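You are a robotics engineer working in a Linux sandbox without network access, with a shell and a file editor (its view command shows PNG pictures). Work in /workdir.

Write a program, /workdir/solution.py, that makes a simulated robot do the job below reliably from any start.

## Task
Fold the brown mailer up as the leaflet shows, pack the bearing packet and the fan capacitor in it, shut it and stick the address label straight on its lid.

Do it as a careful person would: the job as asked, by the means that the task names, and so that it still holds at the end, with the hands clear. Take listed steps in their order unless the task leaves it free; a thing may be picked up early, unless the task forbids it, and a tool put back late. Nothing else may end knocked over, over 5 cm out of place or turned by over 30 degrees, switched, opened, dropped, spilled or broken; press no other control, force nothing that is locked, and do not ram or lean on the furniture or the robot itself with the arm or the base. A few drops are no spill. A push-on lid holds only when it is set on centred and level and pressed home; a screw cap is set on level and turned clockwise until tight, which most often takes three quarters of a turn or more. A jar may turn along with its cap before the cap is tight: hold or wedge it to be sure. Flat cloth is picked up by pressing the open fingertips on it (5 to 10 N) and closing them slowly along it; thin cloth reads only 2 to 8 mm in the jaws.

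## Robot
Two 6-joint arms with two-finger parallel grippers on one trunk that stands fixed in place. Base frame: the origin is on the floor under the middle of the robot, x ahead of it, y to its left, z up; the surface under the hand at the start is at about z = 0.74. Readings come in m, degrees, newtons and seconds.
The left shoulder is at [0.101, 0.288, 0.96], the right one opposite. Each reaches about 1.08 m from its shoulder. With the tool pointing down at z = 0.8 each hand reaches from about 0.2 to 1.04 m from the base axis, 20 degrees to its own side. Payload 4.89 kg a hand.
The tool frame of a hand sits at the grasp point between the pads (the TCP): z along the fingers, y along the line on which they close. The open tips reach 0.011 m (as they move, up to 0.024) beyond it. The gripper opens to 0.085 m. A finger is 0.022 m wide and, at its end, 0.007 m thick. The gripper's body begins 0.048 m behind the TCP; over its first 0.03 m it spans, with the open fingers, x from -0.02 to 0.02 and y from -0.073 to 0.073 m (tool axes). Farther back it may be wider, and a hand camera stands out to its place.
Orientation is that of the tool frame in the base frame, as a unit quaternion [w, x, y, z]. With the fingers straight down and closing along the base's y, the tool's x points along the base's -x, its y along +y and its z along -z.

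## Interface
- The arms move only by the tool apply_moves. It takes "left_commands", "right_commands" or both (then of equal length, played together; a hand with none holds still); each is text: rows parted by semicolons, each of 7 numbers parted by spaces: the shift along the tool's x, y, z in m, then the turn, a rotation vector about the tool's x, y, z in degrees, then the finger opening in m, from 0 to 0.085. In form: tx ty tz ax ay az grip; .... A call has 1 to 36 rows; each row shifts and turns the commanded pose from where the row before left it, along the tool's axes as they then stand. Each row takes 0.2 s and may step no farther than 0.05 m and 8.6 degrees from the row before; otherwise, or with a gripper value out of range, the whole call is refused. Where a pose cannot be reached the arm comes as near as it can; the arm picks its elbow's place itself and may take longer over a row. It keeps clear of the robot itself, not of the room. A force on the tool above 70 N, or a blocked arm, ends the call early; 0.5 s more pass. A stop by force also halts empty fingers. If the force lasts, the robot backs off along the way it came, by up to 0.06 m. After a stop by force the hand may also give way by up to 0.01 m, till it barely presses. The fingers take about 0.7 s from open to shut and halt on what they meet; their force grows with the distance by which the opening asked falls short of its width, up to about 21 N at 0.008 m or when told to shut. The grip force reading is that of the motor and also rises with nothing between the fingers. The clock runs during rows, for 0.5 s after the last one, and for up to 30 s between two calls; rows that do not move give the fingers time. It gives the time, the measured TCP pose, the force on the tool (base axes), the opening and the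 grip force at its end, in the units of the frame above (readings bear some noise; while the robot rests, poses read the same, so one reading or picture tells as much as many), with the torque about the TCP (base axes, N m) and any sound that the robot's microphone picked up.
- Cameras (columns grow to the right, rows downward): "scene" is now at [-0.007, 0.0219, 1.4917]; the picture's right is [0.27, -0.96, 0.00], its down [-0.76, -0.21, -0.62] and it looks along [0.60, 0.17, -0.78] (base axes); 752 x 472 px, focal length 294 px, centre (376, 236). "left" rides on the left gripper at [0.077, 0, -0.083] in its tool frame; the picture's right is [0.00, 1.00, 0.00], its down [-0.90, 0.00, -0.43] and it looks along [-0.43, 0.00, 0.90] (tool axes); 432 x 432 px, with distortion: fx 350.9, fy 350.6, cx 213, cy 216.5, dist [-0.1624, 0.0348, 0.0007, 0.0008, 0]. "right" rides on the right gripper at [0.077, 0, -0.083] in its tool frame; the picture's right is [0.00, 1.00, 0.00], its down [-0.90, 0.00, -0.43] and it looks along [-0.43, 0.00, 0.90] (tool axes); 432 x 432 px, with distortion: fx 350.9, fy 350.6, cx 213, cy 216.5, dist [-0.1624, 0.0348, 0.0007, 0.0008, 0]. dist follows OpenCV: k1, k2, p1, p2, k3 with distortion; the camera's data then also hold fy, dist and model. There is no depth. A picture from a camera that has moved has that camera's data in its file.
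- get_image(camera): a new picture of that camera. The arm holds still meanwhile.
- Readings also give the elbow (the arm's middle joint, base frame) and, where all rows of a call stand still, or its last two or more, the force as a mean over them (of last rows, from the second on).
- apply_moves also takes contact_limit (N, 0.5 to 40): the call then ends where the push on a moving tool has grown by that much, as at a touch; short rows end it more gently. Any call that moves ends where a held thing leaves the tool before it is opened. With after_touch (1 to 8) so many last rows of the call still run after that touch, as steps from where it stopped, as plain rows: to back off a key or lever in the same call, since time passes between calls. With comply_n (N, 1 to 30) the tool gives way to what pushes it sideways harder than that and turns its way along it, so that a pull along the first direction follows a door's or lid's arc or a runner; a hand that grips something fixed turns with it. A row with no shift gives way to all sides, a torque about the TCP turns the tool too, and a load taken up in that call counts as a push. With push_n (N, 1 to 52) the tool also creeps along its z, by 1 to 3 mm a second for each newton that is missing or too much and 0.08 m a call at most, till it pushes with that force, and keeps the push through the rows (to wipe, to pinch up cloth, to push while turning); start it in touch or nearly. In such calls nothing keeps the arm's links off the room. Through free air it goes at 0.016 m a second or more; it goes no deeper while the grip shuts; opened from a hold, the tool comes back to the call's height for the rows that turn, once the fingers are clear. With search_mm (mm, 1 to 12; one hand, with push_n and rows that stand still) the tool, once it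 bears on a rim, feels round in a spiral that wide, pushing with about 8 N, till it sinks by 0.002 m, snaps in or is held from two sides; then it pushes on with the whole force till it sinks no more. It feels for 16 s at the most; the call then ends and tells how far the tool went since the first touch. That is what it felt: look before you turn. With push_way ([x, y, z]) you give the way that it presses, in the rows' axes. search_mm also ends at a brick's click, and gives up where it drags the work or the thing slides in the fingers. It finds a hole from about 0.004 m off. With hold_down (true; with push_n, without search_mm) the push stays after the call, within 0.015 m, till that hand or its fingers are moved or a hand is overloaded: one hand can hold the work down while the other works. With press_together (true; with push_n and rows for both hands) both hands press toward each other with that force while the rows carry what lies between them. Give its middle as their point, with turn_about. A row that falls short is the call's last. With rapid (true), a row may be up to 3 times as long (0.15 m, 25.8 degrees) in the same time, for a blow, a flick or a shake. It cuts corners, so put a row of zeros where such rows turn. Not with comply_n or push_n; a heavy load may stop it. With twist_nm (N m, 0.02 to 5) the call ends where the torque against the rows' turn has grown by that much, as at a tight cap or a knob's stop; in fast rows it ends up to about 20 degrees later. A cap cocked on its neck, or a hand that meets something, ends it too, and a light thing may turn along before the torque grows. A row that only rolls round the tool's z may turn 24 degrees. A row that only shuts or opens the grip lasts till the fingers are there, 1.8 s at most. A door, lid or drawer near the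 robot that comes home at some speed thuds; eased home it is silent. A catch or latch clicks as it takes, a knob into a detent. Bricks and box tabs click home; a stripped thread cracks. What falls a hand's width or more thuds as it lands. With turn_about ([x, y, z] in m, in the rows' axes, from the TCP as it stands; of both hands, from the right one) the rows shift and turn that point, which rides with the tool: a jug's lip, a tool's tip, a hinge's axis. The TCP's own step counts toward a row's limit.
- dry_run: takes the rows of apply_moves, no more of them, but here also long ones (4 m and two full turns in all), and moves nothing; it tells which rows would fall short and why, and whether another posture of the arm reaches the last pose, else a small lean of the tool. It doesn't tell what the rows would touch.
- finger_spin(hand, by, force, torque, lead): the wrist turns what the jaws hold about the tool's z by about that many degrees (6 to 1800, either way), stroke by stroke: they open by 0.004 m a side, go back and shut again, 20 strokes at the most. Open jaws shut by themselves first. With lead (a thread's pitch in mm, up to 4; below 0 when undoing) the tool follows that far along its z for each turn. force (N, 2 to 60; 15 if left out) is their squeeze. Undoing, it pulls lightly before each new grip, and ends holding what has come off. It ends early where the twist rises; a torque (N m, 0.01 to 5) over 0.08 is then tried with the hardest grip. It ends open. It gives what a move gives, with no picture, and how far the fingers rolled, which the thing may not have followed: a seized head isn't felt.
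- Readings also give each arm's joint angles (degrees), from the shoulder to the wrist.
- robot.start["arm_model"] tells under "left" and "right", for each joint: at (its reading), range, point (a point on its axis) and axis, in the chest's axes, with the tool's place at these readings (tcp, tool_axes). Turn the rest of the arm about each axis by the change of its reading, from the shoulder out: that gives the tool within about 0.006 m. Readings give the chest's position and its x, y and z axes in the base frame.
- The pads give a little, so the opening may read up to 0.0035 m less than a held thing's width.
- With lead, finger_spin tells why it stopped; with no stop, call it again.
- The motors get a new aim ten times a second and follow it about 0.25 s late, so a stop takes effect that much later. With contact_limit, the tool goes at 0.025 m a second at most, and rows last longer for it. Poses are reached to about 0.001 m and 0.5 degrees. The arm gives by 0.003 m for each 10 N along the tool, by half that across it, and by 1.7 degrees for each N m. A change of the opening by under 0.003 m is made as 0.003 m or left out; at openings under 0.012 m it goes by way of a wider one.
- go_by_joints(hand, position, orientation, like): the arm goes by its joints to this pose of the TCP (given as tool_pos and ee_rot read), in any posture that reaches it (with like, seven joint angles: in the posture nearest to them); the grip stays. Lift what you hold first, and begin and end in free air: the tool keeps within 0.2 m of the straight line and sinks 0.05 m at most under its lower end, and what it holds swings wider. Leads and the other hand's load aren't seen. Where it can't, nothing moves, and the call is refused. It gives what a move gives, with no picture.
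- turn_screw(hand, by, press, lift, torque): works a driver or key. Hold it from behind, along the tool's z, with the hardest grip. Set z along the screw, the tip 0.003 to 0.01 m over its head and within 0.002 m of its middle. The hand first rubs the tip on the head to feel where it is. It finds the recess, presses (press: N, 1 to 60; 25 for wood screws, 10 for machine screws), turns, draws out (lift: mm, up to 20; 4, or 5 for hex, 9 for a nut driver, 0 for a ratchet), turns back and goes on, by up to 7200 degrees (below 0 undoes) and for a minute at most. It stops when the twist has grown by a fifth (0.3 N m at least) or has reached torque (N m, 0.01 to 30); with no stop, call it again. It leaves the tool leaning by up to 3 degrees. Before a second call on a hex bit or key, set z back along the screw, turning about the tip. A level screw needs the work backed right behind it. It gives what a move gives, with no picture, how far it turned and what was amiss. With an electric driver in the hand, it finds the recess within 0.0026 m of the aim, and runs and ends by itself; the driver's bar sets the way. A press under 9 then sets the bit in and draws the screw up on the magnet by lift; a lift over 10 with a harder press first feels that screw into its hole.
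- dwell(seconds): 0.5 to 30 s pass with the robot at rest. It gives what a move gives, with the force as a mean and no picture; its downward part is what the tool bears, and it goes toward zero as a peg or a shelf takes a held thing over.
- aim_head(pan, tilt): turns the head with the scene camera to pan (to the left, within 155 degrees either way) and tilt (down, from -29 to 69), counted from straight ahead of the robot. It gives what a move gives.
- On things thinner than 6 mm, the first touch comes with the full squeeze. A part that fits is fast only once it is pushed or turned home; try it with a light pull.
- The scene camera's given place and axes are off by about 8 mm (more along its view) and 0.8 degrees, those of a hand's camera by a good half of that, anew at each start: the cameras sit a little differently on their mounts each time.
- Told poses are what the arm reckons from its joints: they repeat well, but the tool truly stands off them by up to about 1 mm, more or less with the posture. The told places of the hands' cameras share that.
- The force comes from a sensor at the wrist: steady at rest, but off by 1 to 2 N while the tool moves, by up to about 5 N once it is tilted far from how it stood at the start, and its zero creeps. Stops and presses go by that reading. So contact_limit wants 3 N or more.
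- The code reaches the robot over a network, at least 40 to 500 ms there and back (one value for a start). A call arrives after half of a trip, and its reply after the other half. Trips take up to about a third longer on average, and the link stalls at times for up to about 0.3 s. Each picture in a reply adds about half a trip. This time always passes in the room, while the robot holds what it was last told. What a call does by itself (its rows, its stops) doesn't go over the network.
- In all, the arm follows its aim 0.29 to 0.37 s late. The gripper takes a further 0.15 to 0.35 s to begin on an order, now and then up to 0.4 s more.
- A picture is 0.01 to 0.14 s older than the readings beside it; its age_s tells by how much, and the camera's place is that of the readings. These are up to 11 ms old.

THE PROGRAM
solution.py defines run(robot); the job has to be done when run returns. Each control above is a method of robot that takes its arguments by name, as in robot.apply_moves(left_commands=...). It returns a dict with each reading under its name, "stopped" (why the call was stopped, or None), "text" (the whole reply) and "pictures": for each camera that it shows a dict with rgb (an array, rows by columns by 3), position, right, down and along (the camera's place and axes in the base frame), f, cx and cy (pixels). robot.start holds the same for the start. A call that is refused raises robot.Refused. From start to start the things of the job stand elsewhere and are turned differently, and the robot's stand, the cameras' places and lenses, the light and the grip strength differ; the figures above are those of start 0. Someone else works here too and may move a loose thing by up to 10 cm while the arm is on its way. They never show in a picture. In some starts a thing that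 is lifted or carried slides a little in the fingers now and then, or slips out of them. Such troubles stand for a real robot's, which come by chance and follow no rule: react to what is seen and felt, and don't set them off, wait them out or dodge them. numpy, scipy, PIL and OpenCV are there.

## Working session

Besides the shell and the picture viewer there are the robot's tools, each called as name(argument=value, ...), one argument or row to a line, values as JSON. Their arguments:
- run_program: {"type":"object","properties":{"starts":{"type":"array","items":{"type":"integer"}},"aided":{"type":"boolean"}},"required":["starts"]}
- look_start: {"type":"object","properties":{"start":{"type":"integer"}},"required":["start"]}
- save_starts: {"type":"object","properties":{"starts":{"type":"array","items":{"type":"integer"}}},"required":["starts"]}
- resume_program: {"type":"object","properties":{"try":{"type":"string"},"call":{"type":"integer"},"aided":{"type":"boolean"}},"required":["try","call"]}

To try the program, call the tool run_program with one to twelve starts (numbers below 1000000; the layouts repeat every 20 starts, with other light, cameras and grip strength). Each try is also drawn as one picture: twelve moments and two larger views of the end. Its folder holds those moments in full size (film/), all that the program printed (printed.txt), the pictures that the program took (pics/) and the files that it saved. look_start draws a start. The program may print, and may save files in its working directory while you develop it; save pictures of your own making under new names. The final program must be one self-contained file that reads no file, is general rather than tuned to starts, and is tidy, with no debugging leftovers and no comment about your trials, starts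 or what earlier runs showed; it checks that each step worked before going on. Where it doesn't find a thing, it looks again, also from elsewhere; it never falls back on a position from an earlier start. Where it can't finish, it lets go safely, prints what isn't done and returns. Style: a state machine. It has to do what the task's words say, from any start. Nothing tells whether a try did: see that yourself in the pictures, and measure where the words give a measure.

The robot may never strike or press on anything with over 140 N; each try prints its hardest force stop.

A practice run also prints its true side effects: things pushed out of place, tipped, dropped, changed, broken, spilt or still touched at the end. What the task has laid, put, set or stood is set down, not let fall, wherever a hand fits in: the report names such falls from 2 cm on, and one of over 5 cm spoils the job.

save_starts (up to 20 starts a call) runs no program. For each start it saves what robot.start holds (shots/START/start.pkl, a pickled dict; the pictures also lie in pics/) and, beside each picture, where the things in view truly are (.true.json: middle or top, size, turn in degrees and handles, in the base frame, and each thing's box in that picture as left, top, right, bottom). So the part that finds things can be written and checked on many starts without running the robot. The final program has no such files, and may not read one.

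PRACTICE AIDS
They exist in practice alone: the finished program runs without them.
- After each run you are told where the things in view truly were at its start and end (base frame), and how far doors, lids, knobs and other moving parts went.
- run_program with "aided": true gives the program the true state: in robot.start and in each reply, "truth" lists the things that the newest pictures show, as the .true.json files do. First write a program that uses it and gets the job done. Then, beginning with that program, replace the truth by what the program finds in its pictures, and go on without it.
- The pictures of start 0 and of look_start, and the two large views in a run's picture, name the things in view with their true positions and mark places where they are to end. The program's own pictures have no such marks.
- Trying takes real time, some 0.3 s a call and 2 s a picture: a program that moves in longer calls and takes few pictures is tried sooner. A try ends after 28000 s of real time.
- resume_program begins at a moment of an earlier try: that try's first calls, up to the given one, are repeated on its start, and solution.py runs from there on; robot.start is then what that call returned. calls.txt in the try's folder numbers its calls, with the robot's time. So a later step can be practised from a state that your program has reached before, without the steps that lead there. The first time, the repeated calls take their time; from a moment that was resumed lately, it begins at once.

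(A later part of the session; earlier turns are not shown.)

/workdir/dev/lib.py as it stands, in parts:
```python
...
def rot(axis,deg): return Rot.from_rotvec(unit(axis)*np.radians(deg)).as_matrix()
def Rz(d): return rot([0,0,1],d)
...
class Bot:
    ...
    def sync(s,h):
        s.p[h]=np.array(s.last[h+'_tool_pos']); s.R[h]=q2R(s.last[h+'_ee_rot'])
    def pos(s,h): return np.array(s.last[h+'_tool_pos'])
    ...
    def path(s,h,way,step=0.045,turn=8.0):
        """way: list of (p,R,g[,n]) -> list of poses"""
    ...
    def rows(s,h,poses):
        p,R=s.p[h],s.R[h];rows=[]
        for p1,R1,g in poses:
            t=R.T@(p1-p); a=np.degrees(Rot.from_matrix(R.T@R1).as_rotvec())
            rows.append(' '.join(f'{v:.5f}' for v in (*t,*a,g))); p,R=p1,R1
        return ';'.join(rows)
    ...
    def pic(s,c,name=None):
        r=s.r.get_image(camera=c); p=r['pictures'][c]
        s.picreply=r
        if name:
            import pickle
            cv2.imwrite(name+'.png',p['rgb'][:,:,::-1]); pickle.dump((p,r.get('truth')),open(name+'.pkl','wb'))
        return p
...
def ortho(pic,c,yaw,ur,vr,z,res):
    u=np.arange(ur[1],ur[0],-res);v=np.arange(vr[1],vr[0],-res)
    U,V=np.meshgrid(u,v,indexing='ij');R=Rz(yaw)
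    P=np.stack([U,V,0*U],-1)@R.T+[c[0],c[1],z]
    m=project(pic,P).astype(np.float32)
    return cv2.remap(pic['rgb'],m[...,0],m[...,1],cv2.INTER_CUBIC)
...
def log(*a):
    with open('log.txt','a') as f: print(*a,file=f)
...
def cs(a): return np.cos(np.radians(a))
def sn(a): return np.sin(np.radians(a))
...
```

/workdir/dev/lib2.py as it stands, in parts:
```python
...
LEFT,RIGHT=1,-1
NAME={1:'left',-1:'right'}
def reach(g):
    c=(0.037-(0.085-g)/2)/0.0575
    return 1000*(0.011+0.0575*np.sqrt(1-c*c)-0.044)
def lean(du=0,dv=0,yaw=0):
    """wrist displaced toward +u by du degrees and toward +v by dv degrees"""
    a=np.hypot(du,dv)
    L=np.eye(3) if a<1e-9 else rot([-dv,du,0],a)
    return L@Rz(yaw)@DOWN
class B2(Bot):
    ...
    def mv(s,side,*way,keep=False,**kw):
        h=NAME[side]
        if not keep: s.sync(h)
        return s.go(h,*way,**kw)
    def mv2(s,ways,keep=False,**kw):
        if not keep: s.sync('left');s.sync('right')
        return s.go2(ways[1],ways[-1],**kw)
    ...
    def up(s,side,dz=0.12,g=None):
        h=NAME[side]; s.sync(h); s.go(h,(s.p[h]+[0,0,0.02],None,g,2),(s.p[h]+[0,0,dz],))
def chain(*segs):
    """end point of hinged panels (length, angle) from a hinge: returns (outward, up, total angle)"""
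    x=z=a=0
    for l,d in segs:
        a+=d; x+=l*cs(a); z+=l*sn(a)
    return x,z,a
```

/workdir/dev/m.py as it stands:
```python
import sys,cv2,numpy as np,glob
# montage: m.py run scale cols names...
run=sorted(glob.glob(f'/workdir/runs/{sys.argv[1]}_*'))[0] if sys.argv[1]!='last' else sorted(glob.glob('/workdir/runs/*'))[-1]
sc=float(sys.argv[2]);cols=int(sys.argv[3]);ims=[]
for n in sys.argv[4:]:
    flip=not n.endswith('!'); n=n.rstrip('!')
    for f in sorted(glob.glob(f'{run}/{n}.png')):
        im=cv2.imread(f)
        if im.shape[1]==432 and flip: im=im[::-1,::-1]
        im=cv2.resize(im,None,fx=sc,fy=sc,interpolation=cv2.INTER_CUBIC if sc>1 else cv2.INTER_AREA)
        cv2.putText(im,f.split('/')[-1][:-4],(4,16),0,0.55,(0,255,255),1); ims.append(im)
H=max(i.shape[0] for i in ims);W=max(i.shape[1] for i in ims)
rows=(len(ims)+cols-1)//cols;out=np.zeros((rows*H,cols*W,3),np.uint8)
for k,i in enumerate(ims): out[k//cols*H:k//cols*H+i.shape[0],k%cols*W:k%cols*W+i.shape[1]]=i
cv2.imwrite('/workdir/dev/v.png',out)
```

```bash
cd /workdir; cat > dev/geo.py <<'E'
"""offline geometry: blank model, gripper point cloud, clearance, arm IK"""
from lib2 import *
import pickle
def mirror(P): return [(u,-v) for u,v in P]
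def sym(P): return list(P)+mirror(P)[::-1]
def panels():
    D={'base':(None,None,None,sym([(-61.6,98.2),(61.6,98.2)]))}
    D['F']=('base',(-61.6,0),(0,1),sym([(-122,96),(-61.6,96)]))
    D['B']=('base',(61.6,0),(0,-1),sym([(61.6,96),(124.6,96)]))
    D['lid']=('B',(124.6,0),(0,-1),sym([(124.6,87),(244.3,87)]))
    D['tuck']=('lid',(244.3,0),(0,-1),sym([(244.3,81),(282,81),(295,76),(300,63)]))
    for s,n in((1,'L'),(-1,'R')):
        m=lambda P:[(u,s*v) for u,v in P]
        D['e'+n+'F']=('F',(0,s*95),(s,0),m([(-63,95),(-63,151),(-105,151),(-118,127),(-120,95)]))
        D['e'+n+'B']=('B',(0,s*95),(s,0),m([(63,95),(63,151),(105,151),(118,127),(120,95)]))
        D['w'+n]=('lid',(0,s*87),(s,0),m([(128,87),(131,97),(140,110),(179,138),(219,138),(237,100),(237,87)]))
        D[n+'o']=('base',(0,s*98.2),(s,0),m([(-61.6,98.2),(-61.6,161.3),(61.6,161.3),(61.6,98.2)]))
        D[n+'t']=(n+'o',(0,s*161.3),(s,0),m([(-58,161.3),(-58,168),(58,168),(58,161.3)]))
        D[n+'i']=(n+'t',(0,s*168),(s,0),m([(-57.5,168),(-54,227.5),(54,227.5),(57.5,168)]))
    return D
PAN=panels()
def poses(A,base=None):
    T={'base':base if base is not None else (np.eye(3),np.array([0,0,1.5]))}
    for n,(p,pt,ax,_) in PAN.items():
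        if p is None: continue
        R,t=T[p]; r=rot([*ax,0],A.get(n,0)); o=np.array([*pt,0.])
        T[n]=(R@r,t+R@(o-r@o))
    return T
def gripper(g=0):
    """points in tool axes (mm, from the TCP)"""
    P=[];tip=reach(g);w=g*500
    def box(x,y0,y1,h0,h1,st=3.):
        X,Y,H=np.meshgrid(np.linspace(-x,x,int(2*x/st)+2),np.linspace(y0,y1,int(abs(y1-y0)/st)+2),np.linspace(h0,h1,int(abs(h1-h0)/st)+2))
        P.append(np.stack([X.ravel(),Y.ravel(),-H.ravel()],1))
    for s in(1,-1):
        box(11,s*w,s*(w+6.5),-tip,-tip+37)
        box(11,s*(w+6.5),s*(w+13),-tip+7,-tip+40)
        f=g/0.085
        a=np.array([30+44*f,20+15*f]);b=np.array([62+12*f,64+20*f]);c=np.array([w+13,-tip+37])
        for p,q,x in((c,a,11),(a,b,14),(b,np.array([40,100]),19)):
            for t in np.linspace(0,1,14):
                y,h=p+(q-p)*t; P.append(np.array([[xx,s*y,-h] for xx in(-x,0,x)]))
    box(19,-20,20,48,100,6)
    for h in np.arange(100,245,8):
        a=np.linspace(0,2*np.pi,24,endpoint=False);r=37.5 if h<150 else 45
        P.append(np.stack([r*np.cos(a),r*np.sin(a),-h+0*a],1))
    X,Y,H=np.meshgrid(np.linspace(38,97,10),np.linspace(-21,21,6),np.linspace(81,115,6));P.append(np.stack([X.ravel(),Y.ravel(),-H.ravel()],1))
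    X,Y,H=np.meshgrid(np.linspace(-54,-30,5),np.linspace(-12,12,4),np.linspace(82,122,6));P.append(np.stack([X.ravel(),Y.ravel(),-H.ravel()],1))
    return np.vstack(P)
_G={}
def pdist(Q,poly):
    poly=np.array(poly,float);a=poly;b=np.roll(poly,-1,0);d=b-a
    r=Q[:,None,:2]-a;t=np.clip((r*d).sum(-1)/(d*d).sum(-1),0,1)
    e=np.linalg.norm(r-t[...,None]*d,axis=-1).min(1)
    cr=((a[:,1]>Q[:,None,1])!=(b[:,1]>Q[:,None,1]))&(Q[:,None,0]<a[:,0]+(Q[:,None,1]-a[:,1])*d[:,0]/np.where(d[:,1]==0,1e-9,d[:,1]))
    e=np.where(cr.sum(1)%2==1,0,e)
    return np.hypot(e,Q[:,2])-1.5
def cloud(tip,R,g=0,off=(0,0,0)):
    if g not in _G:_G[g]=gripper(g)
    p=np.array(tip,float)-R@(np.array([0,0,reach(g)])+off)
    return _G[g]@R.T+p,_G[g]
def clear(tip,R,A,g=0,off=(0,0,0),base=None,edge=-25,show=12):
    W,G=cloud(tip,R,g,off);out=[]
    for n,(Rp,t) in poses(A,base).items():
        d=pdist((W-t)@Rp,PAN[n][3]);i=d.argmin()
        if d[i]<show: out.append(f'{n}:{d[i]:.0f}(h{-G[i,2]:.0f})')
    d=np.hypot(np.maximum(W[:,2],0),np.maximum(edge-W[:,0],0));i=d.argmin()
    if d[i]<show: out.append(f'table:{d[i]:.0f}(h{-G[i,2]:.0f})')
    return ' '.join(out)
class Arm:
    def __init__(s,start,h):
        m=start['arm_model'][h];s.m=m;s.k=[0,1,3,4,5,6]
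        s.at=np.array(m['at'])[s.k];s.pt=np.array(m['point'])[s.k];s.ax=np.array(m['axis'])[s.k];s.rg=np.array(m['range'])[s.k]
        s.Rc=np.array(start['chest axes']).T;s.pc=np.array(start['chest position'])
    def fk(s,q):
        R=np.eye(3);t=np.zeros(3);pts=[];axs=[]
        for i in range(6):
            pts.append(R@s.pt[i]+t);axs.append(R@s.ax[i])
            r=rot(s.ax[i],q[i]-s.at[i]);t=t+R@(s.pt[i]-r@s.pt[i]);R=R@r
        p=R@np.array(s.m['tcp'])+t
        return s.Rc@p+s.pc,s.Rc@R@np.array(s.m['tool_axes']).T,np.array(pts)@s.Rc.T+s.pc,np.array(axs)@s.Rc.T
    def ik(s,p,R,q=None):
        q=s.at.copy() if q is None else np.array(q,float)
        for _ in range(200):
            p0,R0,pts,axs=s.fk(q)
            e=np.r_[p-p0,0.3*Rot.from_matrix(R@R0.T).as_rotvec()]
            if np.linalg.norm(e)<1e-4: break
            J=np.vstack([np.cross(axs,p0-pts).T,0.3*axs.T])
            d=np.degrees(np.linalg.solve(J.T@J+1e-4*np.eye(6),J.T@e));q=q+d*min(1,10/np.abs(d).max())
        return q,np.linalg.norm(e),min((q-s.rg[:,0]).min(),(s.rg[:,1]-q).min())
E
cat > /tmp/t.py <<'E'
import sys; sys.path.insert(0,'/workdir/dev')
from geo import *
d=pickle.load(open('/workdir/shots/0/start.pkl','rb'))
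for h in('left','right'):
    a=Arm(d,h);print(h,a.at,a.rg.tolist(),a.pt)
    print(a.fk(a.at)[:2])
a=Arm(d,'left')
for R,p in((lean(0,80,0),(0.65,0.2,0.8)),(lean(0,80,90),(0.65,0.2,0.8)),(lean(0,80,-90),(0.65,0.2,0.8)),(lean(0,50,179),(0.5,0.1,0.8)),(lean(0,50,-120),(0.5,0.1,0.8)),(lean(0,50,120),(0.5,0.1,0.8))):
    print(a.ik(np.array(p),R))
E
python3 /tmp/t.py
```

```text
left [-17.51  -5.17 120.08 114.92  90.01 -17.5 ] [[-170.0, 170.0], [-95.0, 112.0], [2.0, 164.0], [-66.0, 273.0], [-170.0, 170.0], [-175.0, 175.0]] [[0.06   0.42   0.    ]
 [0.1015 0.2884 0.    ]
 [0.0256 0.4018 0.4233]
 [0.3647 0.5088 0.2582]
 [0.4029 0.3876 0.2582]
 [0.4982 0.4177 0.1582]]
(array([0.4986, 0.4176, 0.9761]), array([[-1.    ,  0.0003,  0.0001],
       [ 0.0003,  1.    ,  0.0001],
       [-0.0001,  0.0001, -1.    ]]))
right [ 19.68  26.81  79.92 106.69  89.94  19.68] [[-170.0, 170.0], [-95.0, 112.0], [2.0, 164.0], [-66.0, 273.0], [-170.0, 170.0], [-175.0, 175.0]] [[ 0.06   -0.42    0.    ]
 [ 0.0135 -0.2901  0.    ]
 [ 0.2381 -0.3488  0.3793]
 [ 0.5916 -0.2224  0.2665]
 [ 0.5488 -0.1028  0.2665]
 [ 0.6429 -0.069   0.1664]]
(array([ 0.6428, -0.0692,  0.9844]), array([[-1.    ,  0.0003, -0.001 ],
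       [ 0.0003,  1.    ,  0.0008],
       [ 0.001 ,  0.0008, -1.    ]]))
(array([-14.9508,  46.1261, 101.1968,  91.7269,  17.9066, -56.9134]), np.float64(9.027762216504531e-06), np.float64(62.803167370464166))
(array([-14.9472,  46.1407, 101.1601,  91.6912,  17.9038,  33.0737]), np.float64(2.8383302750253302e-05), np.float64(62.83988593031866))
(array([ -14.9538,   46.1464,  101.1914,   91.7327,   17.9092, -146.9228]), np.float64(2.3411745907461095e-06), np.float64(28.077222546242837))
(array([  0.0289,  30.3174, 131.019 , 161.4058,  40.0061, 179.0858]), np.float64(1.6009037826116134e-06), np.float64(-4.085753677956575))
(array([   0.0263,   30.3137,  131.0382,  161.4182,   40.0063, -119.9182]), np.float64(8.033522481106456e-07), np.float64(32.96177734774645))
(array([  0.0381,  30.3085, 131.0108, 161.3994,  40.0057, 120.0999]), np.float64(4.9174333998318984e-06), np.float64(32.989239665783856))
```

```bash
cd /workdir; cat > /tmp/t.py <<'E'
import sys; sys.path.insert(0,'/workdir/dev')
from geo import *
ims=[]
for s in range(20):
    d=pickle.load(open(f'/workdir/shots/{s}/start.pkl','rb'))
    p=d['pictures']['scene']
    im=ortho(p,(0,0),0,(0.25,1.25),(-0.8,0.8),0.74,0.005)
    for x in(0.4,0.6,0.8,1.0): cv2.line(im,(0,int((1.25-x)/0.005)),(8,int((1.25-x)/0.005)),(255,255,0))
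    cv2.line(im,(160,190),(160,200),(255,255,0))
    cv2.putText(im,str(s),(12,20),0,0.6,(255,255,0),2)
    ims.append(im[:200,:320])
cv2.imwrite('/workdir/dev/v.png',np.vstack([np.hstack(ims[i*4:i*4+4]) for i in range(5)])[:,:,::-1])
E
python3 /tmp/t.py
```

```text
(no output)
```

View /workdir/dev/v.png

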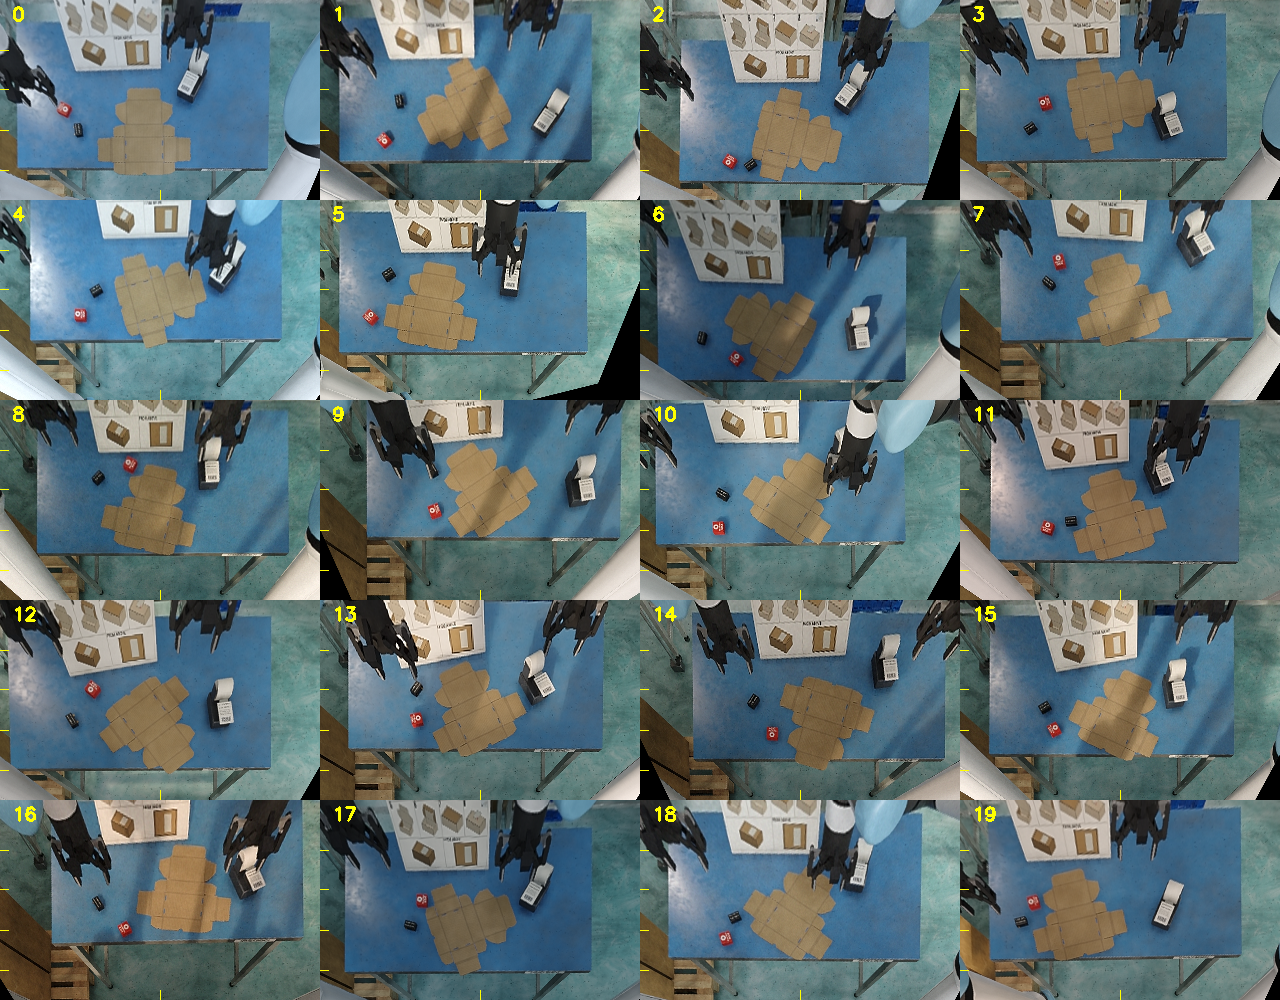

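```bash
cd /workdir
cat > /tmp/t.py <<'E'
import sys; sys.path.insert(0,'/workdir/dev')
from geo import *
def seesaw(t,E=-25):
    R=rot([0,-1,0],t);o=np.array([E,0,0.]);return R,o+R@(np.array([0,0,1.5])-o)
RW=lean(0,55,0)
for v in(170,140,120,105): print('under',v,clear((185,v,30),RW,{},base=seesaw(20),show=25))
print('press',clear((-100,-40,-24),lean(-20,0,90),{},base=seesaw(20),show=25))
for a in (20,40,60,80,100,120,133):
    x,z,t=chain((63,a),(72,6)); n=np.array([sn(t),0,-cs(t)])
    for d in np.arange(0,60,1.):
        tip=np.array([61.6+x,108,1.5+z])+n*d
        c=clear(tip,RW,{'B':a,'lid':6},show=0)
        if not c: break
    print(a,d,tip,clear(tip,RW,{'B':a,'lid':6},show=15))
for a in (90,95,100): print('hold1',a,clear((10,-60,3),lean(-5,-10,0),{'B':a,'lid':6},show=30))
for a in (110,125,135): print('hold2',a,clear((-5,-153,5),lean(0,-20,90),{'B':a,'lid':6},show=30))
E
python3 /tmp/t.py
```

```text
under 170 table:23(h-17)
under 140 wL:20(h20) table:23(h-17)
under 120 wL:-0(h19) table:23(h-17)
under 105 wL:-1(h18) table:23(h-17)
press F:0(h-24)
20 59.0 [211.3777 108.       1.5811] wL:-1(h27) table:0(h-24)
40 47.0 [193.6852 108.      61.1391] wL:0(h23)
60 26.0 [146.1372 108.     111.2597] wL:1(h14)
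80 15.0 [ 92.5258 108.     134.3212] wL:1(h8)
100 14.0 [ 44.2719 108.     136.6127] wL:0(h-17)
120 15.0 [ -0.0853 108.     123.1256] wL:1(h-17)
133 14.0 [-26.5202 108.     105.3775] wL:0(h-17)
hold1 90 base:-1(h-24) lid:-0(h122) tuck:10(h164) wR:-0(h122) Ro:23(h-17) table:1(h-24)
hold1 95 base:-1(h-24) lid:-1(h122) tuck:-1(h156) wR:-1(h122) Ro:23(h-17) table:1(h-24)
hold1 100 base:-1(h-24) B:28(h48) lid:-1(h114) tuck:-0(h196) wR:-1(h108) Ro:23(h-17) table:1(h-24)
hold2 110 eRB:22(h23) wR:1(h82) Ro:-1(h-24) Rt:-1(h-24) Ri:3(h-21) table:1(h-24)
hold2 125 eRB:17(h20) wR:13(h82) Ro:-1(h-24) Rt:-1(h-24) Ri:3(h-21) table:1(h-24)
hold2 135 eRB:18(h20) wR:20(h48) Ro:-1(h-24) Rt:-1(h-24) Ri:3(h-21) table:1(h-24)
```

```bash
cd /workdir; cat > /tmp/t.py <<'E'
import sys; sys.path.insert(0,'/workdir/dev')
from geo import *
def seesaw(t,E=-25):
    R=rot([0,-1,0],t);o=np.array([E,0,0.]);return R,o+R@(np.array([0,0,1.5])-o)
for v in(170,140,120,105): print('under',v,clear((185,v,25),lean(0,65,70),{},base=seesaw(20),show=35))
for a in (10,20,40,60,80,100,120,133):
    RW=lean(0,65,90-a)
    x,z,t=chain((63,a),(72,6)); n=np.array([sn(t),0,-cs(t)])
    for d in np.arange(0,60,1.):
        tip=np.array([61.6+x,108,1.5+z])+n*d
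        c=clear(tip,RW,{'B':a,'lid':6,'wL':6},show=0)
        if not c: break
    print(a,d,tip,clear(tip,RW,{'B':a,'lid':6,'wL':6},show=15))
for a in (85,90,95): print('hold1',a,clear((10,-60,6),lean(-20,-20,30),{'B':a,'lid':6},show=30))
for a in (60,90,100,110,125,135): print('hold2',a,clear((-5,-150,10),lean(0,-30,90),{'B':a,'lid':6},show=30))
for a in (60,90,100,110,125,135): print('hold2b',a,clear((-5,-150,10),lean(0,-25,-90),{'B':a,'lid':6},show=30))
E
python3 /tmp/t.py
```

```text
under 170 table:14(h-24)
under 140 wL:34(h-3) table:14(h-24)
under 120 wL:22(h20) table:14(h-24)
under 105 wL:17(h27) table:14(h-24)
10 23.0 [199.1934 108.      10.1767] wL:0(h13) table:0(h-24)
20 22.0 [195.158  108.      34.8365] wL:0(h13)
40 18.0 [172.8243 108.      81.2842] wL:0(h10)
60 14.0 [135.1747 108.     116.1406] wL:0(h5)
80 11.0 [ 88.5355 108.     134.6002] wL:0(h-24)
100 11.0 [ 41.3882 108.     135.7857] wL:1(h-24)
120 10.0 [ -4.1304 108.     120.1867] wL:0(h-24)
133 10.0 [-29.1444 108.     102.3586] wL:0(h-24)
hold1 85 base:-1(h-24) Ro:19(h-14) table:0(h-24)
hold1 90 base:-1(h-24) Ro:19(h-14) table:0(h-24)
hold1 95 base:-1(h-24) lid:20(h82) wR:20(h82) Ro:19(h-14) table:0(h-24)
hold2 60 Ro:2(h-24) Rt:2(h-24) Ri:7(h-21) table:4(h-24)
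hold2 90 Ro:2(h-24) Rt:2(h-24) Ri:7(h-21) table:4(h-24)
hold2 100 wR:29(h82) Ro:2(h-24) Rt:2(h-24) Ri:7(h-21) table:4(h-24)
hold2 110 eRB:25(h20) wR:17(h82) Ro:2(h-24) Rt:2(h-24) Ri:7(h-21) table:4(h-24)
hold2 125 eRB:22(h20) wR:24(h82) Ro:2(h-24) Rt:2(h-24) Ri:7(h-21) table:4(h-24)
hold2 135 eRB:20(h-6) Ro:2(h-24) Rt:2(h-24) Ri:7(h-21) table:4(h-24)
hold2b 60 Ro:2(h-24) Rt:3(h-24) Ri:7(h-24) table:5(h-24)
hold2b 90 Ro:2(h-24) Rt:3(h-24) Ri:7(h-24) table:5(h-24)
hold2b 100 lid:21(h81) eRB:29(h27) wR:4(h101) Ro:2(h-24) Rt:3(h-24) Ri:7(h-24) table:5(h-24)
hold2b 110 lid:18(h81) eRB:24(h20) wR:-1(h88) Ro:2(h-24) Rt:3(h-24) Ri:7(h-24) table:5(h-24)
hold2b 125 lid:28(h81) eRB:20(h20) wR:11(h81) Ro:2(h-24) Rt:3(h-24) Ri:7(h-24) table:5(h-24)
hold2b 135 eRB:19(h-3) wR:24(h48) Ro:2(h-24) Rt:3(h-24) Ri:7(h-24) table:5(h-24)
```

```bash
cd /workdir; cat > dev/steps.py <<'E'
from lib2 import *
E=-25
def sup(R,n): return 11*abs(np.dot(n,R[:,0]))+6.5*abs(np.dot(n,R[:,1]))
UP=np.array([0,0,1.])
def hold(b,side,u,v,R,force=30,up=110):
    low=sup(R,UP)
    b.mv(side,b.T(u,v,up,R),b.T(u,v,14+low,R))
    b.mv(side,b.T(u,v,2+low,R,n=4))
    way=[float(x) for x in R.T@-UP]
    b.mv(side,b.T(u,v,2+low,R,n=5),push_n=force,push_way=way,hold_down=True,tag='hold')
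def cage(b,C1,yaw1):
    T=b.T;R=lean()
    spots={LEFT:(-61.6-12.5,151+8),RIGHT:(61.6+12.5,-151-8)}
    b.mv2({s:[T(*p,150,R),T(*p,10,R)] for s,p in spots.items()})
    b.mv2({s:[T(*p,0.3,R,n=5)] for s,p in spots.items()},keep=True,tag='down')
    C0=b.C.copy();y0=np.degrees(np.arctan2(b.RM[1,0],b.RM[0,0]))
    W={LEFT:[],RIGHT:[]}
    for t in np.linspace(0,1,15)[1:]:
        b.C=C0+(np.array(C1)-C0)*t;b.RM=Rz(y0+(yaw1-y0)*t)
        for s,p in spots.items(): W[s].append(T(*p,0.3,R))
    b.mv2(W,keep=True,tag='moved')
    b.mv2({s:[T(*p,120,R)] for s,p in spots.items()},keep=True,tag='up')
def back_wall(b,top=135,dwell=30):
    T=b.T
    RS=lean(-20,0,90)
    def saw(t,r=80):
        n=np.array([-sn(t),0,cs(t)]);return T(*(np.array([E-r*cs(t),-40,-r*sn(t)])+n*(3+sup(RS,n))),RS)
    RW=lambda a:lean(0,65,90-a)
    b.mv2({RIGHT:[T(E-80,-40,120,RS),saw(-8)],LEFT:[T(185,190,150,RW(20)),T(185,180,30,RW(20))]})
    b.mv(RIGHT,*[saw(t) for t in range(-6,21,2)],tag='seesaw')
    b.mv(LEFT,T(185,108,30,RW(20)),step=0.02,tag='under')
    b.pic('scene','s0')
    b.mv(RIGHT,*[saw(t) for t in range(18,-9,-2)],T(E-80,-40,100,RS),tag='release')
    hold(b,RIGHT,10,-60,lean(-20,-20,30))
    def on(a,flex=6):
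        x,z,t=chain((63,a),(72,flex));n=np.array([sn(t),0,-cs(t)])
        return T(*(np.array([61.6+x,108,1.5+z])+n*np.interp(a,[20,40,60,80],[22,18,14,11])),RW(a))
    b.mv(LEFT,*[on(a) for a in range(20,91,5)],tag='up90')
    b.mv(LEFT,*[on(a) for a in range(85,34,-5)],tag='back')
    b.up(RIGHT,0.09)
    hold(b,RIGHT,-5,-150,lean(0,-30,90))
    b.mv(LEFT,*[on(a) for a in range(40,111,5)],tag='up110')
    for a in range(115,top+1,10): b.mv(LEFT,on(a-5),on(a),keep=True,tag=f'up{a}')
    b.pic('scene','s1')
    b.dw(dwell,hs=['left'])
    b.mv(LEFT,*[on(a) for a in range(top,59,-5)],keep=True,tag='back')
    b.mv(LEFT,(b.pos('left')+b.RM@[0,0.1,0.05],),tag='out')
    b.up(RIGHT,0.15)
def front_wall(b,top=145,dwell=30):
    T=b.T
    RF=lean(-30,-5,0);RH=lean(-10,25,0)
    b.mv2({LEFT:[T(0,200,200,RH),T(10,60,150,RH)],RIGHT:[T(-165,-35,120,RF),T(-165,-35,-35,RF)]})
    hold(b,LEFT,15,60,RH,35)
    def on(a,rad=47):
        return T(-61.6-rad*cs(a)-1.5*sn(a),-35,1.5+rad*sn(a)-1.5*cs(a),RF,off=(-11,0,0))
    b.mv(RIGHT,T(-106,-35,-35,RF,off=(-11,0,0)),T(-106,-35,10,RF,off=(-11,0,0)),*[on(a) for a in range(20,136,5)],step=0.008,tag='f135')
    b.mv(RIGHT,on(top),step=0.002,keep=True,tag=f'press')
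    b.dw(dwell,hs=['right'])
    b.mv(RIGHT,*[on(a) for a in range(top,49,-5)],T(-140,-35,90,RF),keep=True,tag='rel')
E
cat > solution.py <<'E'
import sys; sys.path.insert(0,'/workdir/dev')
from steps import *
def run(robot):
    b=B2(robot)
    b.C=np.array([0.4905,0.082,0.74]); b.RM=Rz(0.6)
    cage(b,[0.432,0.05,0.74],0)
    b.tp()
    back_wall(b)
    b.tp()
    front_wall(b)
    b.pic('scene','s2')
E
```

```text
(no output)
```

run_program(
  starts=[0],
  aided=true,
)

```text
start 0: the program ran to its end; ended at 139 s after 37 calls; force stops 0; side effects: spares box is still touched; picture: runs/014_start0/film.png
truly, at the start (base frame, m): brown mailer middle [0.49, 0.082, 0.741], turned -89.0 degrees; bearing packet middle [0.679, 0.474, 0.749], turned 154.0 degrees; brown mailer inside top [0.494, 0.082, 0.743], turned -89.0 degrees; fan capacitor middle [0.579, 0.408, 0.749], turned 7.0 degrees; address label middle [0.745, -0.123, 0.81], turned -117.0 degrees; brown mailer right lid wing middle [0.677, -0.027, 0.741], turned to 0.0 degrees (shut 90.0, open 0.0); brown mailer right back ear middle [0.583, -0.04, 0.741], turned to 0.0 degrees (shut 90.0, open 0.0); brown mailer left inner wall middle [0.489, 0.281, 0.741], turned to 0.0 degrees (shut 90.0, open 0.0); label feeder middle [0.794, -0.147, 0.792], turned -117.0 degrees; brown mailer right wall top middle [0.492, -0.083, 0.741], turned to 0.0 degrees (shut 90.0, open 0.0); brown mailer right outer wall middle [0.492, -0.048, 0.741], turned to 0.0 degrees (shut 90.0, open 0.0); brown mailer lid middle [0.675, 0.083, 0.741], turned to -0.0 degrees (shut 90.0, open 0.0); brown mailer right inner wall middle [0.492, -0.118, 0.741], turned to 0.0 degrees (shut 90.0, open 0.0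); brown mailer left wall top middle [0.489, 0.246, 0.741], turned to 0.0 degrees (shut 90.0, open 0.0); brown mailer back wall middle [0.584, 0.083, 0.741], turned to -0.0 degrees (shut 90.0, open 0.0); brown mailer tuck flap middle [0.763, 0.084, 0.741], turned to -0.0 degrees (shut 90.0, open 0.0)
truly, at the end (base frame, m): brown mailer middle [0.433, 0.05, 0.741], turned -92.0 degrees; bearing packet middle [0.679, 0.474, 0.749], turned 154.0 degrees; brown mailer inside top [0.437, 0.05, 0.743], turned -92.0 degrees; fan capacitor middle [0.579, 0.408, 0.749], turned 7.0 degrees; address label middle [0.745, -0.123, 0.81], turned -117.0 degrees; brown mailer left outer wall middle [0.436, 0.18, 0.741], turned to 0.1 degrees (shut 90.0, open 0.0); brown mailer left back ear middle [0.505, 0.17, 0.771], turned to 0.0 degrees (shut 90.0, open 0.0); brown mailer back wall middle [0.502, 0.048, 0.772], turned to 75.3 degrees (shut 90.0, open 0.0); brown mailer left wall top middle [0.437, 0.214, 0.742], turned to -0.0 degrees (shut 90.0, open 0.0); brown mailer left front ear middle [0.344, 0.175, 0.741], turned to -0.5 degrees (shut 90.0, open 0.0); brown mailer front wall middle [0.34, 0.052, 0.741], turned to -1.1 degrees (shut 90.0, open 0.0); brown mailer left lid wing middle [0.524, 0.157, 0.862], turned to 7.8 degrees (shut 90.0, open 0.0); brown mailer left inner wall middle [0.438, 0.249, 0.742], turned to -0.0 degrees (shut 90.0, open 0.0); brown mailer lid middle [0.524, 0.047, 0.861], turned to 1.2 degrees (shut 90.0, open 0.0); brown mailer right front ear middle [0.337, -0.07, 0.741], turned to 0.0 degrees (shut 90.0, open 0.0); brown mailer right back ear middle [0.498, -0.075, 0.771], turned to 0.3 degrees (shut 90.0, open 0.0)
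truly, parts that move: brown mailer right lid wing turns from 90 (shut) to 0 (open) degrees: 0 at the start, 0 to 0 on the way, 0 at the end; brown mailer right back ear turns from 90 (shut) to 0 (open) degrees: 0 at the start, 0 to 1.3 on the way, 0.3 at the end; brown mailer left inner wall turns from 90 (shut) to 0 (open) degrees: 0 at the start, 0 to 0 on the way, -0 at the end; brown mailer right wall top turns from 90 (shut) to 0 (open) degrees: 0 at the start, 0 to 1.7 on the way, 1.3 at the end; brown mailer right outer wall turns from 90 (shut) to 0 (open) degrees: 0 at the start, -0.2 to 4 on the way, 0 at the end; brown mailer lid turns from 90 (shut) to 0 (open) degrees: -0 at the start, -0 to 8.2 on the way, 1.2 at the end; brown mailer right inner wall turns from 90 (shut) to 0 (open) degrees: 0 at the start, 0 to 0 on the way, -0 at the end; brown mailer left wall top turns from 90 (shut) to 0 (open) degrees: 0 at the start, 0 to 0 on the way, -0 at the end
```

```bash
cd /workdir; dev/l; python3 dev/m.py last 1 2 s0 s1 s2
```

```text
[4] down l:-74.4,158.8,25.2 e=-0.3,-0.2,0.7 F=0.1,-0.4,0.6 r:74.1,-158.5,24.9 e=0.0,0.5,0.4 F=-0.1,-0.1,0.8 |  @[0.49, 0.082, 0.741] -89.0 t0
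[8] moved l:-74.6,159.8,25.1 e=-0.5,0.8,0.6 F=0.1,0.9,0.6 r:74.3,-158.2,25.2 e=0.2,0.8,0.7 F=1.9,0.1,1.2 | eLF=-1 @[0.436, 0.051, 0.742] -91.0 t0
[9] up l:-75.3,158.9,145.0 e=-1.2,-0.1,0.8 F=0.1,-0.1,0.0 r:74.0,-158.3,144.5 e=-0.1,0.7,0.3 F=-0.3,-0.6,-0.1
[17] seesaw (lF=-0,6,-5) r:-109.3,-40.1,-1.1 e=0.2,-0.1,0.7 F=-0.7,-1.7,1.6 | F=-1 eLF=-1 @[0.433, 0.051, 0.754] -91.0 t22
[18] under l:184.6,128.9,40.4 e=-0.4,-1.0,0.2 F=-0.3,6.9,-4.6 | F=-1 eLF=-1 @[0.433, 0.051, 0.755] -91.0 t22
[22] release (lF=-0,6,-5) r:-113.3,-40.2,121.6 e=-0.0,-0.2,-1.2 F=0.4,-0.6,0.1 | F=-1 wL=2 @[0.433, 0.05, 0.75] -91.0 t15
[29] hold (lF=-0,7,-5) r:3.6,-68.1,28.3 e=1.7,-0.0,-0.9 F=2.7,-3.6,29.9 | F=-1 B=13 lid=6 Ro=1 eRB=1 wL=20 @[0.433, 0.049, 0.741] -92.0 t0
[33] up90 l:65.6,130.6,148.2 e=0.6,0.6,0.7 F=1.5,6.8,-4.8 (rF=3,-3,30) | F=-1 B=86 lid=8 Ro=1 eRB=1 wL=14 @[0.433, 0.049, 0.741] -92.0 t0
[36] back l:180.0,130.1,80.5 e=-0.1,0.1,-0.3 F=0.1,5.8,-4.5 (rF=2,-4,30) | F=-1 B=36 lid=1 Ro=1 eRB=1 wL=8 @[0.433, 0.049, 0.741] -92.0 t0
[44] hold (lF=1,6,-5) r:-4.9,-162.5,28.4 e=0.1,-0.4,-0.1 F=-7.2,-2.2,31.9 | B=36 lid=1 Rt=2 eRB=1 wL=8 @[0.432, 0.049, 0.742] -92.0 t0
[48] up110 l:18.6,130.0,140.5 e=0.3,0.1,0.0 F=1.5,7.3,-4.9 (rF=-7,-2,30) | lid=6 Rt=2 eRB=1 wL=11 @[0.432, 0.049, 0.742] -92.0 t0
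[49] up115 l:7.1,130.1,136.3 e=-0.2,0.2,0.1 F=1.0,6.1,-4.5 (rF=-7,-2,29)
[50] up125 l:-13.5,130.1,124.5 e=-0.0,0.1,-0.4 F=0.6,6.1,-3.8 (rF=-6,-2,30)
[51] up135 l:-32.1,130.2,110.0 e=-0.1,0.2,-0.2 F=0.4,6.2,-4.5 (rF=-7,-2,29) | Rt=2 eLF=-1 wL=11 @[0.432, 0.05, 0.742] -92.0 t0
[82] dw l:-31.9,130.3,110.4 e=0.1,0.3,0.2 F=0.5,6.4,-4.3 (rF=-6,-1,29)
[86] back l:135.4,129.3,125.9 e=0.2,-0.7,-0.5 F=-0.2,5.9,-4.6 (rF=-5,-1,28) | B=75 lid=1 Rt=2 wL=8 @[0.432, 0.05, 0.742] -92.0 t0
[88] out l:135.4,228.9,175.6 e=0.1,-0.4,-0.3 F=-0.6,6.4,-5.4 (rF=-5,2,29) | F=-1 B=75 lid=1 Rt=2 wL=8 @[0.432, 0.05, 0.742] -92.0 t0
[100] hold l:11.1,70.8,25.7 e=0.2,0.6,-2.5 F=-5.8,3.5,34.7 | F=-1 B=75 lid=1 eLF=-1 wL=8 @[0.432, 0.05, 0.741] -92.0 t0
[101] f135 (lF=-6,4,35) r:-177.3,-37.3,33.6 e=-112.6,-0.5,-26.5 F=-0.9,-0.9,0.7
[102] f135 (lF=-6,4,35) r:-176.8,-37.1,33.7 e=-125.8,-0.3,-17.5 F=-0.8,-0.9,0.4
[104] press (lF=-6,3,35) r:-176.8,-37.1,33.7 e=-131.2,-0.3,-11.4 F=-0.8,-1.0,0.5
[134] dw (lF=-4,3,34) r:-176.7,-36.9,33.8 e=-131.1,-0.1,-11.3 F=-0.9,-0.8,0.4 | F=-1 B=75 lid=1 wL=8 @[0.432, 0.05, 0.741] -92.0 t0
[139] rel (lF=-4,3,34) r:-242.3,-38.2,43.3 e=-90.2,-1.2,-67.6 F=-0.4,-1.2,1.3 | F=-1 B=75 lid=1 wL=8 @[0.433, 0.05, 0.741] -92.0 t0
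```

```bash
cd /workdir; cat runs/014*/calls.txt | tail -16 | cut -c1-250; python3 dev/m.py last 0.8 2 s0 s1 s2
```

```text
22 51.2 s apply_moves
23 51.4 s get_image
24 82.1 s dwell
25 86.2 s apply_moves
26 88.4 s apply_moves
27 90.2 s apply_moves
28 94.9 s apply_moves
29 96.4 s apply_moves
30 98.2 s apply_moves
31 99.9 s apply_moves
32 100.9 s apply_moves
33 101.9 s apply_moves
34 103.7 s apply_moves
35 134.3 s dwell
36 139.1 s apply_moves
37 139.2 s get_image
```

View /workdir/runs/014_start0/film.png

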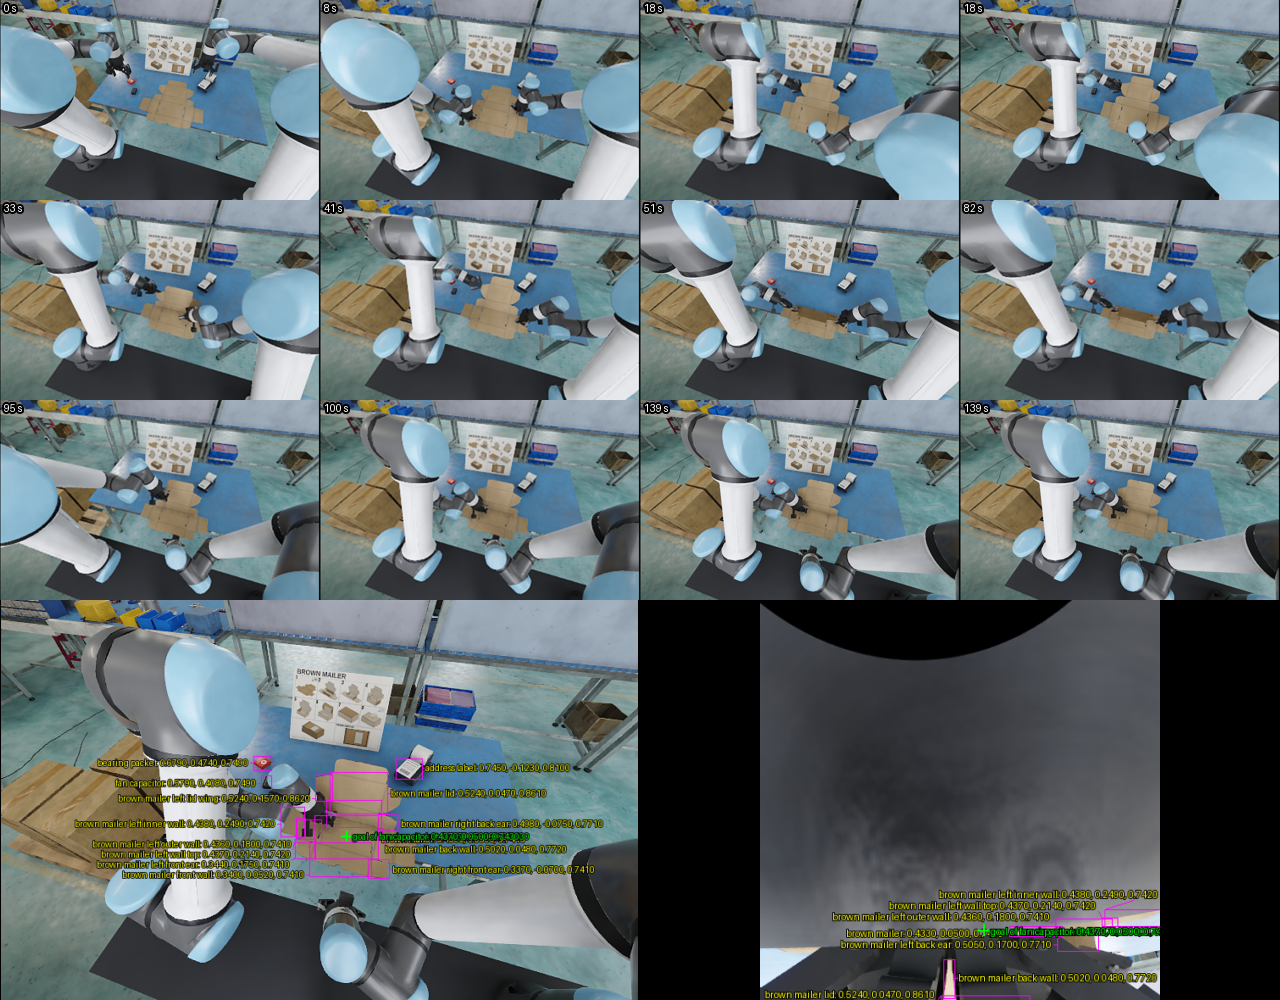

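```bash
cd /workdir; cat >> dev/lib2.py <<'E'
def _dry(s,side,*way):
    h=NAME[side]; s.sync(h)
    P=s.path(h,way,0.1,20)[:36]
    r=s.r.dry_run(**{h+'_commands':s.rows(h,P)})
    return r['text']
B2.dry=_dry
E
cat > solution.py <<'E'
import sys; sys.path.insert(0,'/workdir/dev')
from steps import *
def run(robot):
    b=B2(robot)
    log(robot.start['text'][:1200])
    b.C=np.array([0.432,0.05,0.74]); b.RM=Rz(-2)
    RF=lean(-30,-5,0)
    log(b.dry(RIGHT,b.T(-165,-35,-35,RF)))
    log(b.dry(RIGHT,b.T(-106,-35,10,RF)))
E
```

```text
(no output)
```

resume_program(
  try="014_start0",
  call=32,
  aided=true,
)

```text
start 0: the program ran to its end; ended at 101 s after 2 calls; force stops 0; side effects: spares box is still touched; picture: runs/015_start0/film.png
truly, at the start (base frame, m): brown mailer middle [0.49, 0.082, 0.741], turned -89.0 degrees; bearing packet middle [0.679, 0.474, 0.749], turned 154.0 degrees; brown mailer inside top [0.494, 0.082, 0.743], turned -89.0 degrees; fan capacitor middle [0.579, 0.408, 0.749], turned 7.0 degrees; address label middle [0.745, -0.123, 0.81], turned -117.0 degrees; brown mailer right lid wing middle [0.677, -0.027, 0.741], turned to 0.0 degrees (shut 90.0, open 0.0); brown mailer right back ear middle [0.583, -0.04, 0.741], turned to 0.0 degrees (shut 90.0, open 0.0); brown mailer left inner wall middle [0.489, 0.281, 0.741], turned to 0.0 degrees (shut 90.0, open 0.0); label feeder middle [0.794, -0.147, 0.792], turned -117.0 degrees; brown mailer right wall top middle [0.492, -0.083, 0.741], turned to 0.0 degrees (shut 90.0, open 0.0); brown mailer right outer wall middle [0.492, -0.048, 0.741], turned to 0.0 degrees (shut 90.0, open 0.0); brown mailer lid middle [0.675, 0.083, 0.741], turned to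 -0.0 degrees (shut 90.0, open 0.0); brown mailer right inner wall middle [0.492, -0.118, 0.741], turned to 0.0 degrees (shut 90.0, open 0.0); brown mailer left wall top middle [0.489, 0.246, 0.741], turned to 0.0 degrees (shut 90.0, open 0.0); brown mailer back wall middle [0.584, 0.083, 0.741], turned to -0.0 degrees (shut 90.0, open 0.0); brown mailer tuck flap middle [0.763, 0.084, 0.741], turned to -0.0 degrees (shut 90.0, open 0.0)
truly, at the end (base frame, m): brown mailer middle [0.432, 0.05, 0.741], turned -92.0 degrees; bearing packet middle [0.679, 0.474, 0.749], turned 154.0 degrees; brown mailer inside top [0.436, 0.05, 0.743], turned -92.0 degrees; fan capacitor middle [0.579, 0.408, 0.749], turned 7.0 degrees; address label middle [0.745, -0.123, 0.81], turned -117.0 degrees; brown mailer left outer wall middle [0.435, 0.18, 0.741], turned to 0.0 degrees (shut 90.0, open 0.0); brown mailer left back ear middle [0.504, 0.17, 0.771], turned to 0.0 degrees (shut 90.0, open 0.0); brown mailer back wall middle [0.502, 0.048, 0.772], turned to 75.3 degrees (shut 90.0, open 0.0); brown mailer front wall middle [0.339, 0.052, 0.741], turned to -1.1 degrees (shut 90.0, open 0.0); brown mailer left wall top middle [0.436, 0.215, 0.742], turned to -0.0 degrees (shut 90.0, open 0.0); brown mailer left front ear middle [0.344, 0.175, 0.741], turned to -0.6 degrees (shut 90.0, open 0.0); brown mailer right front ear middle [0.337, -0.07, 0.741], turned to 0.0 degrees (shut 90.0, open 0.0); brown mailer left lid wing middle [0.523, 0.158, 0.862], turned to 7.8 degrees (shut 90.0, open 0.0); brown mailer left inner wall middle [0.437, 0.249, 0.742], turned to -0.0 degrees (shut 90.0, open 0.0); brown mailer lid middle [0.523, 0.047, 0.861], turned to 1.2 degrees (shut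 90.0, open 0.0); brown mailer right back ear middle [0.498, -0.074, 0.771], turned to 0.4 degrees (shut 90.0, open 0.0)
truly, parts that move: brown mailer right lid wing turns from 90 (shut) to 0 (open) degrees: 0 at the start, 0 to 0 on the way, 0 at the end; brown mailer right back ear turns from 90 (shut) to 0 (open) degrees: 0 at the start, 0 to 1.3 on the way, 0.4 at the end; brown mailer left inner wall turns from 90 (shut) to 0 (open) degrees: 0 at the start, 0 to 0 on the way, -0 at the end; brown mailer right wall top turns from 90 (shut) to 0 (open) degrees: 0 at the start, 0 to 1.7 on the way, 1.3 at the end; brown mailer right outer wall turns from 90 (shut) to 0 (open) degrees: 0 at the start, -0.2 to 4 on the way, -0 at the end; brown mailer lid turns from 90 (shut) to 0 (open) degrees: -0 at the start, -0 to 8.2 on the way, 1.2 at the end; brown mailer right inner wall turns from 90 (shut) to 0 (open) degrees: 0 at the start, 0 to 0 on the way, -0 at the end; brown mailer left wall top turns from 90 (shut) to 0 (open) degrees: 0 at the start, 0 to 0 on the way, -0 at the end
```

```bash
cd /workdir; dev/l
```

```text
clock: 100.9
left_tool_pos: [0.4456, 0.1204, 0.7658]
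left_ee_rot: [0.087, 0.018, 0.97, -0.226]
left_contact_force: [-5.6, 3.7, 34.6]
left_still pressing with: 35
left_torque: [-0.68, 0.23, -0.07]
left_grip_width: 0.0
left_gripper_force: 17.0
left_joint angles: [9.3, 27.3, 0.0, 140.6, 182.4, 65.8, 10.3]
left_elbow: [0.251, 0.3812, 1.3379]
right_tool_pos: [0.2534, 0.019, 0.7734]
right_ee_rot: [0.259, 0.015, 0.965, 0.042]
right_contact_force: [-0.9, -0.9, 0.7]
right_torque: [0.09, -0.14, -0.01]
right_grip_width: 0.0
right_gripper_force: 16.3
right_joint angles: [61.9, 29.9, 0.0, 135.4, 184.5, 114.0, 59.6]
right_elbow: [0.1541, -0.2301, 1.3281]
right hand out of reach, approached as far as the arm can: row 1 (row 1: the arm would meet the robot's body; short by 0.006 m and 0.0 degrees)
right joints allow a turn about the tool's z of: [110.0, -230.0]
chest position: [-0.0004, -0.0001, 0.96]
chest axes: [[1.0, 0.0, 0.0006], [0.0, 1.0, 0.0001], [-0.0006, -0.0001, 1.0]]
head pan, tilt: [15.5, 51.6]
right hand would fall short: row 1 (row 1: the arm would meet the robot's body; short by 0.047 m and 0.0 degrees; no clear posture reaches the last pose from here; it does with the tool turned by [0.0, 30.0, 2.0] degrees about the base axes)
right hand would fall short: row 1 (row 1: the arm would meet the robot's body; short by 0.054 m and 0.0 degrees; another posture of the arm reaches the last pose)
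```

```bash
cd /workdir; cat > solution.py <<'E'
import sys,re; sys.path.insert(0,'/workdir/dev')
from steps import *
def run(robot):
    b=B2(robot)
    b.C=np.array([0,0,0.74]); b.RM=np.eye(3)
    b.mv(LEFT,(np.array([0.45,0.6,1.0]),DOWN,0))
    b.mv(RIGHT,(np.array([0.5,-0.1,1.0]),DOWN,0))
    for du,dv,yaw in[(0,0,0),(0,0,90),(-15,0,0),(-15,0,90),(-30,0,0),(-15,-20,0),(-15,-20,90),(-20,-40,60),(0,-45,0),(0,-45,90),(-45,0,0)]:
        R=lean(du,dv,yaw);o=[]
        for y in(-250,-120,0,120):
            b.sync('right')
            P=[b.T(500,y,100,R)[:3],b.T(500,y,-20,R)[:3],b.T(100,y,-20,R)[:3]]
            t=robot.dry_run(right_commands=b.rows('right',P))['text']
            m=re.search(r'row (\d): (.*?); short by ([\d.]+)',t)
            o.append(f"{100+1000*float(m[3]):.0f}{'' if m[1]=='3' else '!'+m[1]}({'body' if 'body' in m[2] else m[2][-22:]})" if m else t[:60])
        log(du,dv,yaw,*o)
    log(t)
E
```

```text
(no output)
```

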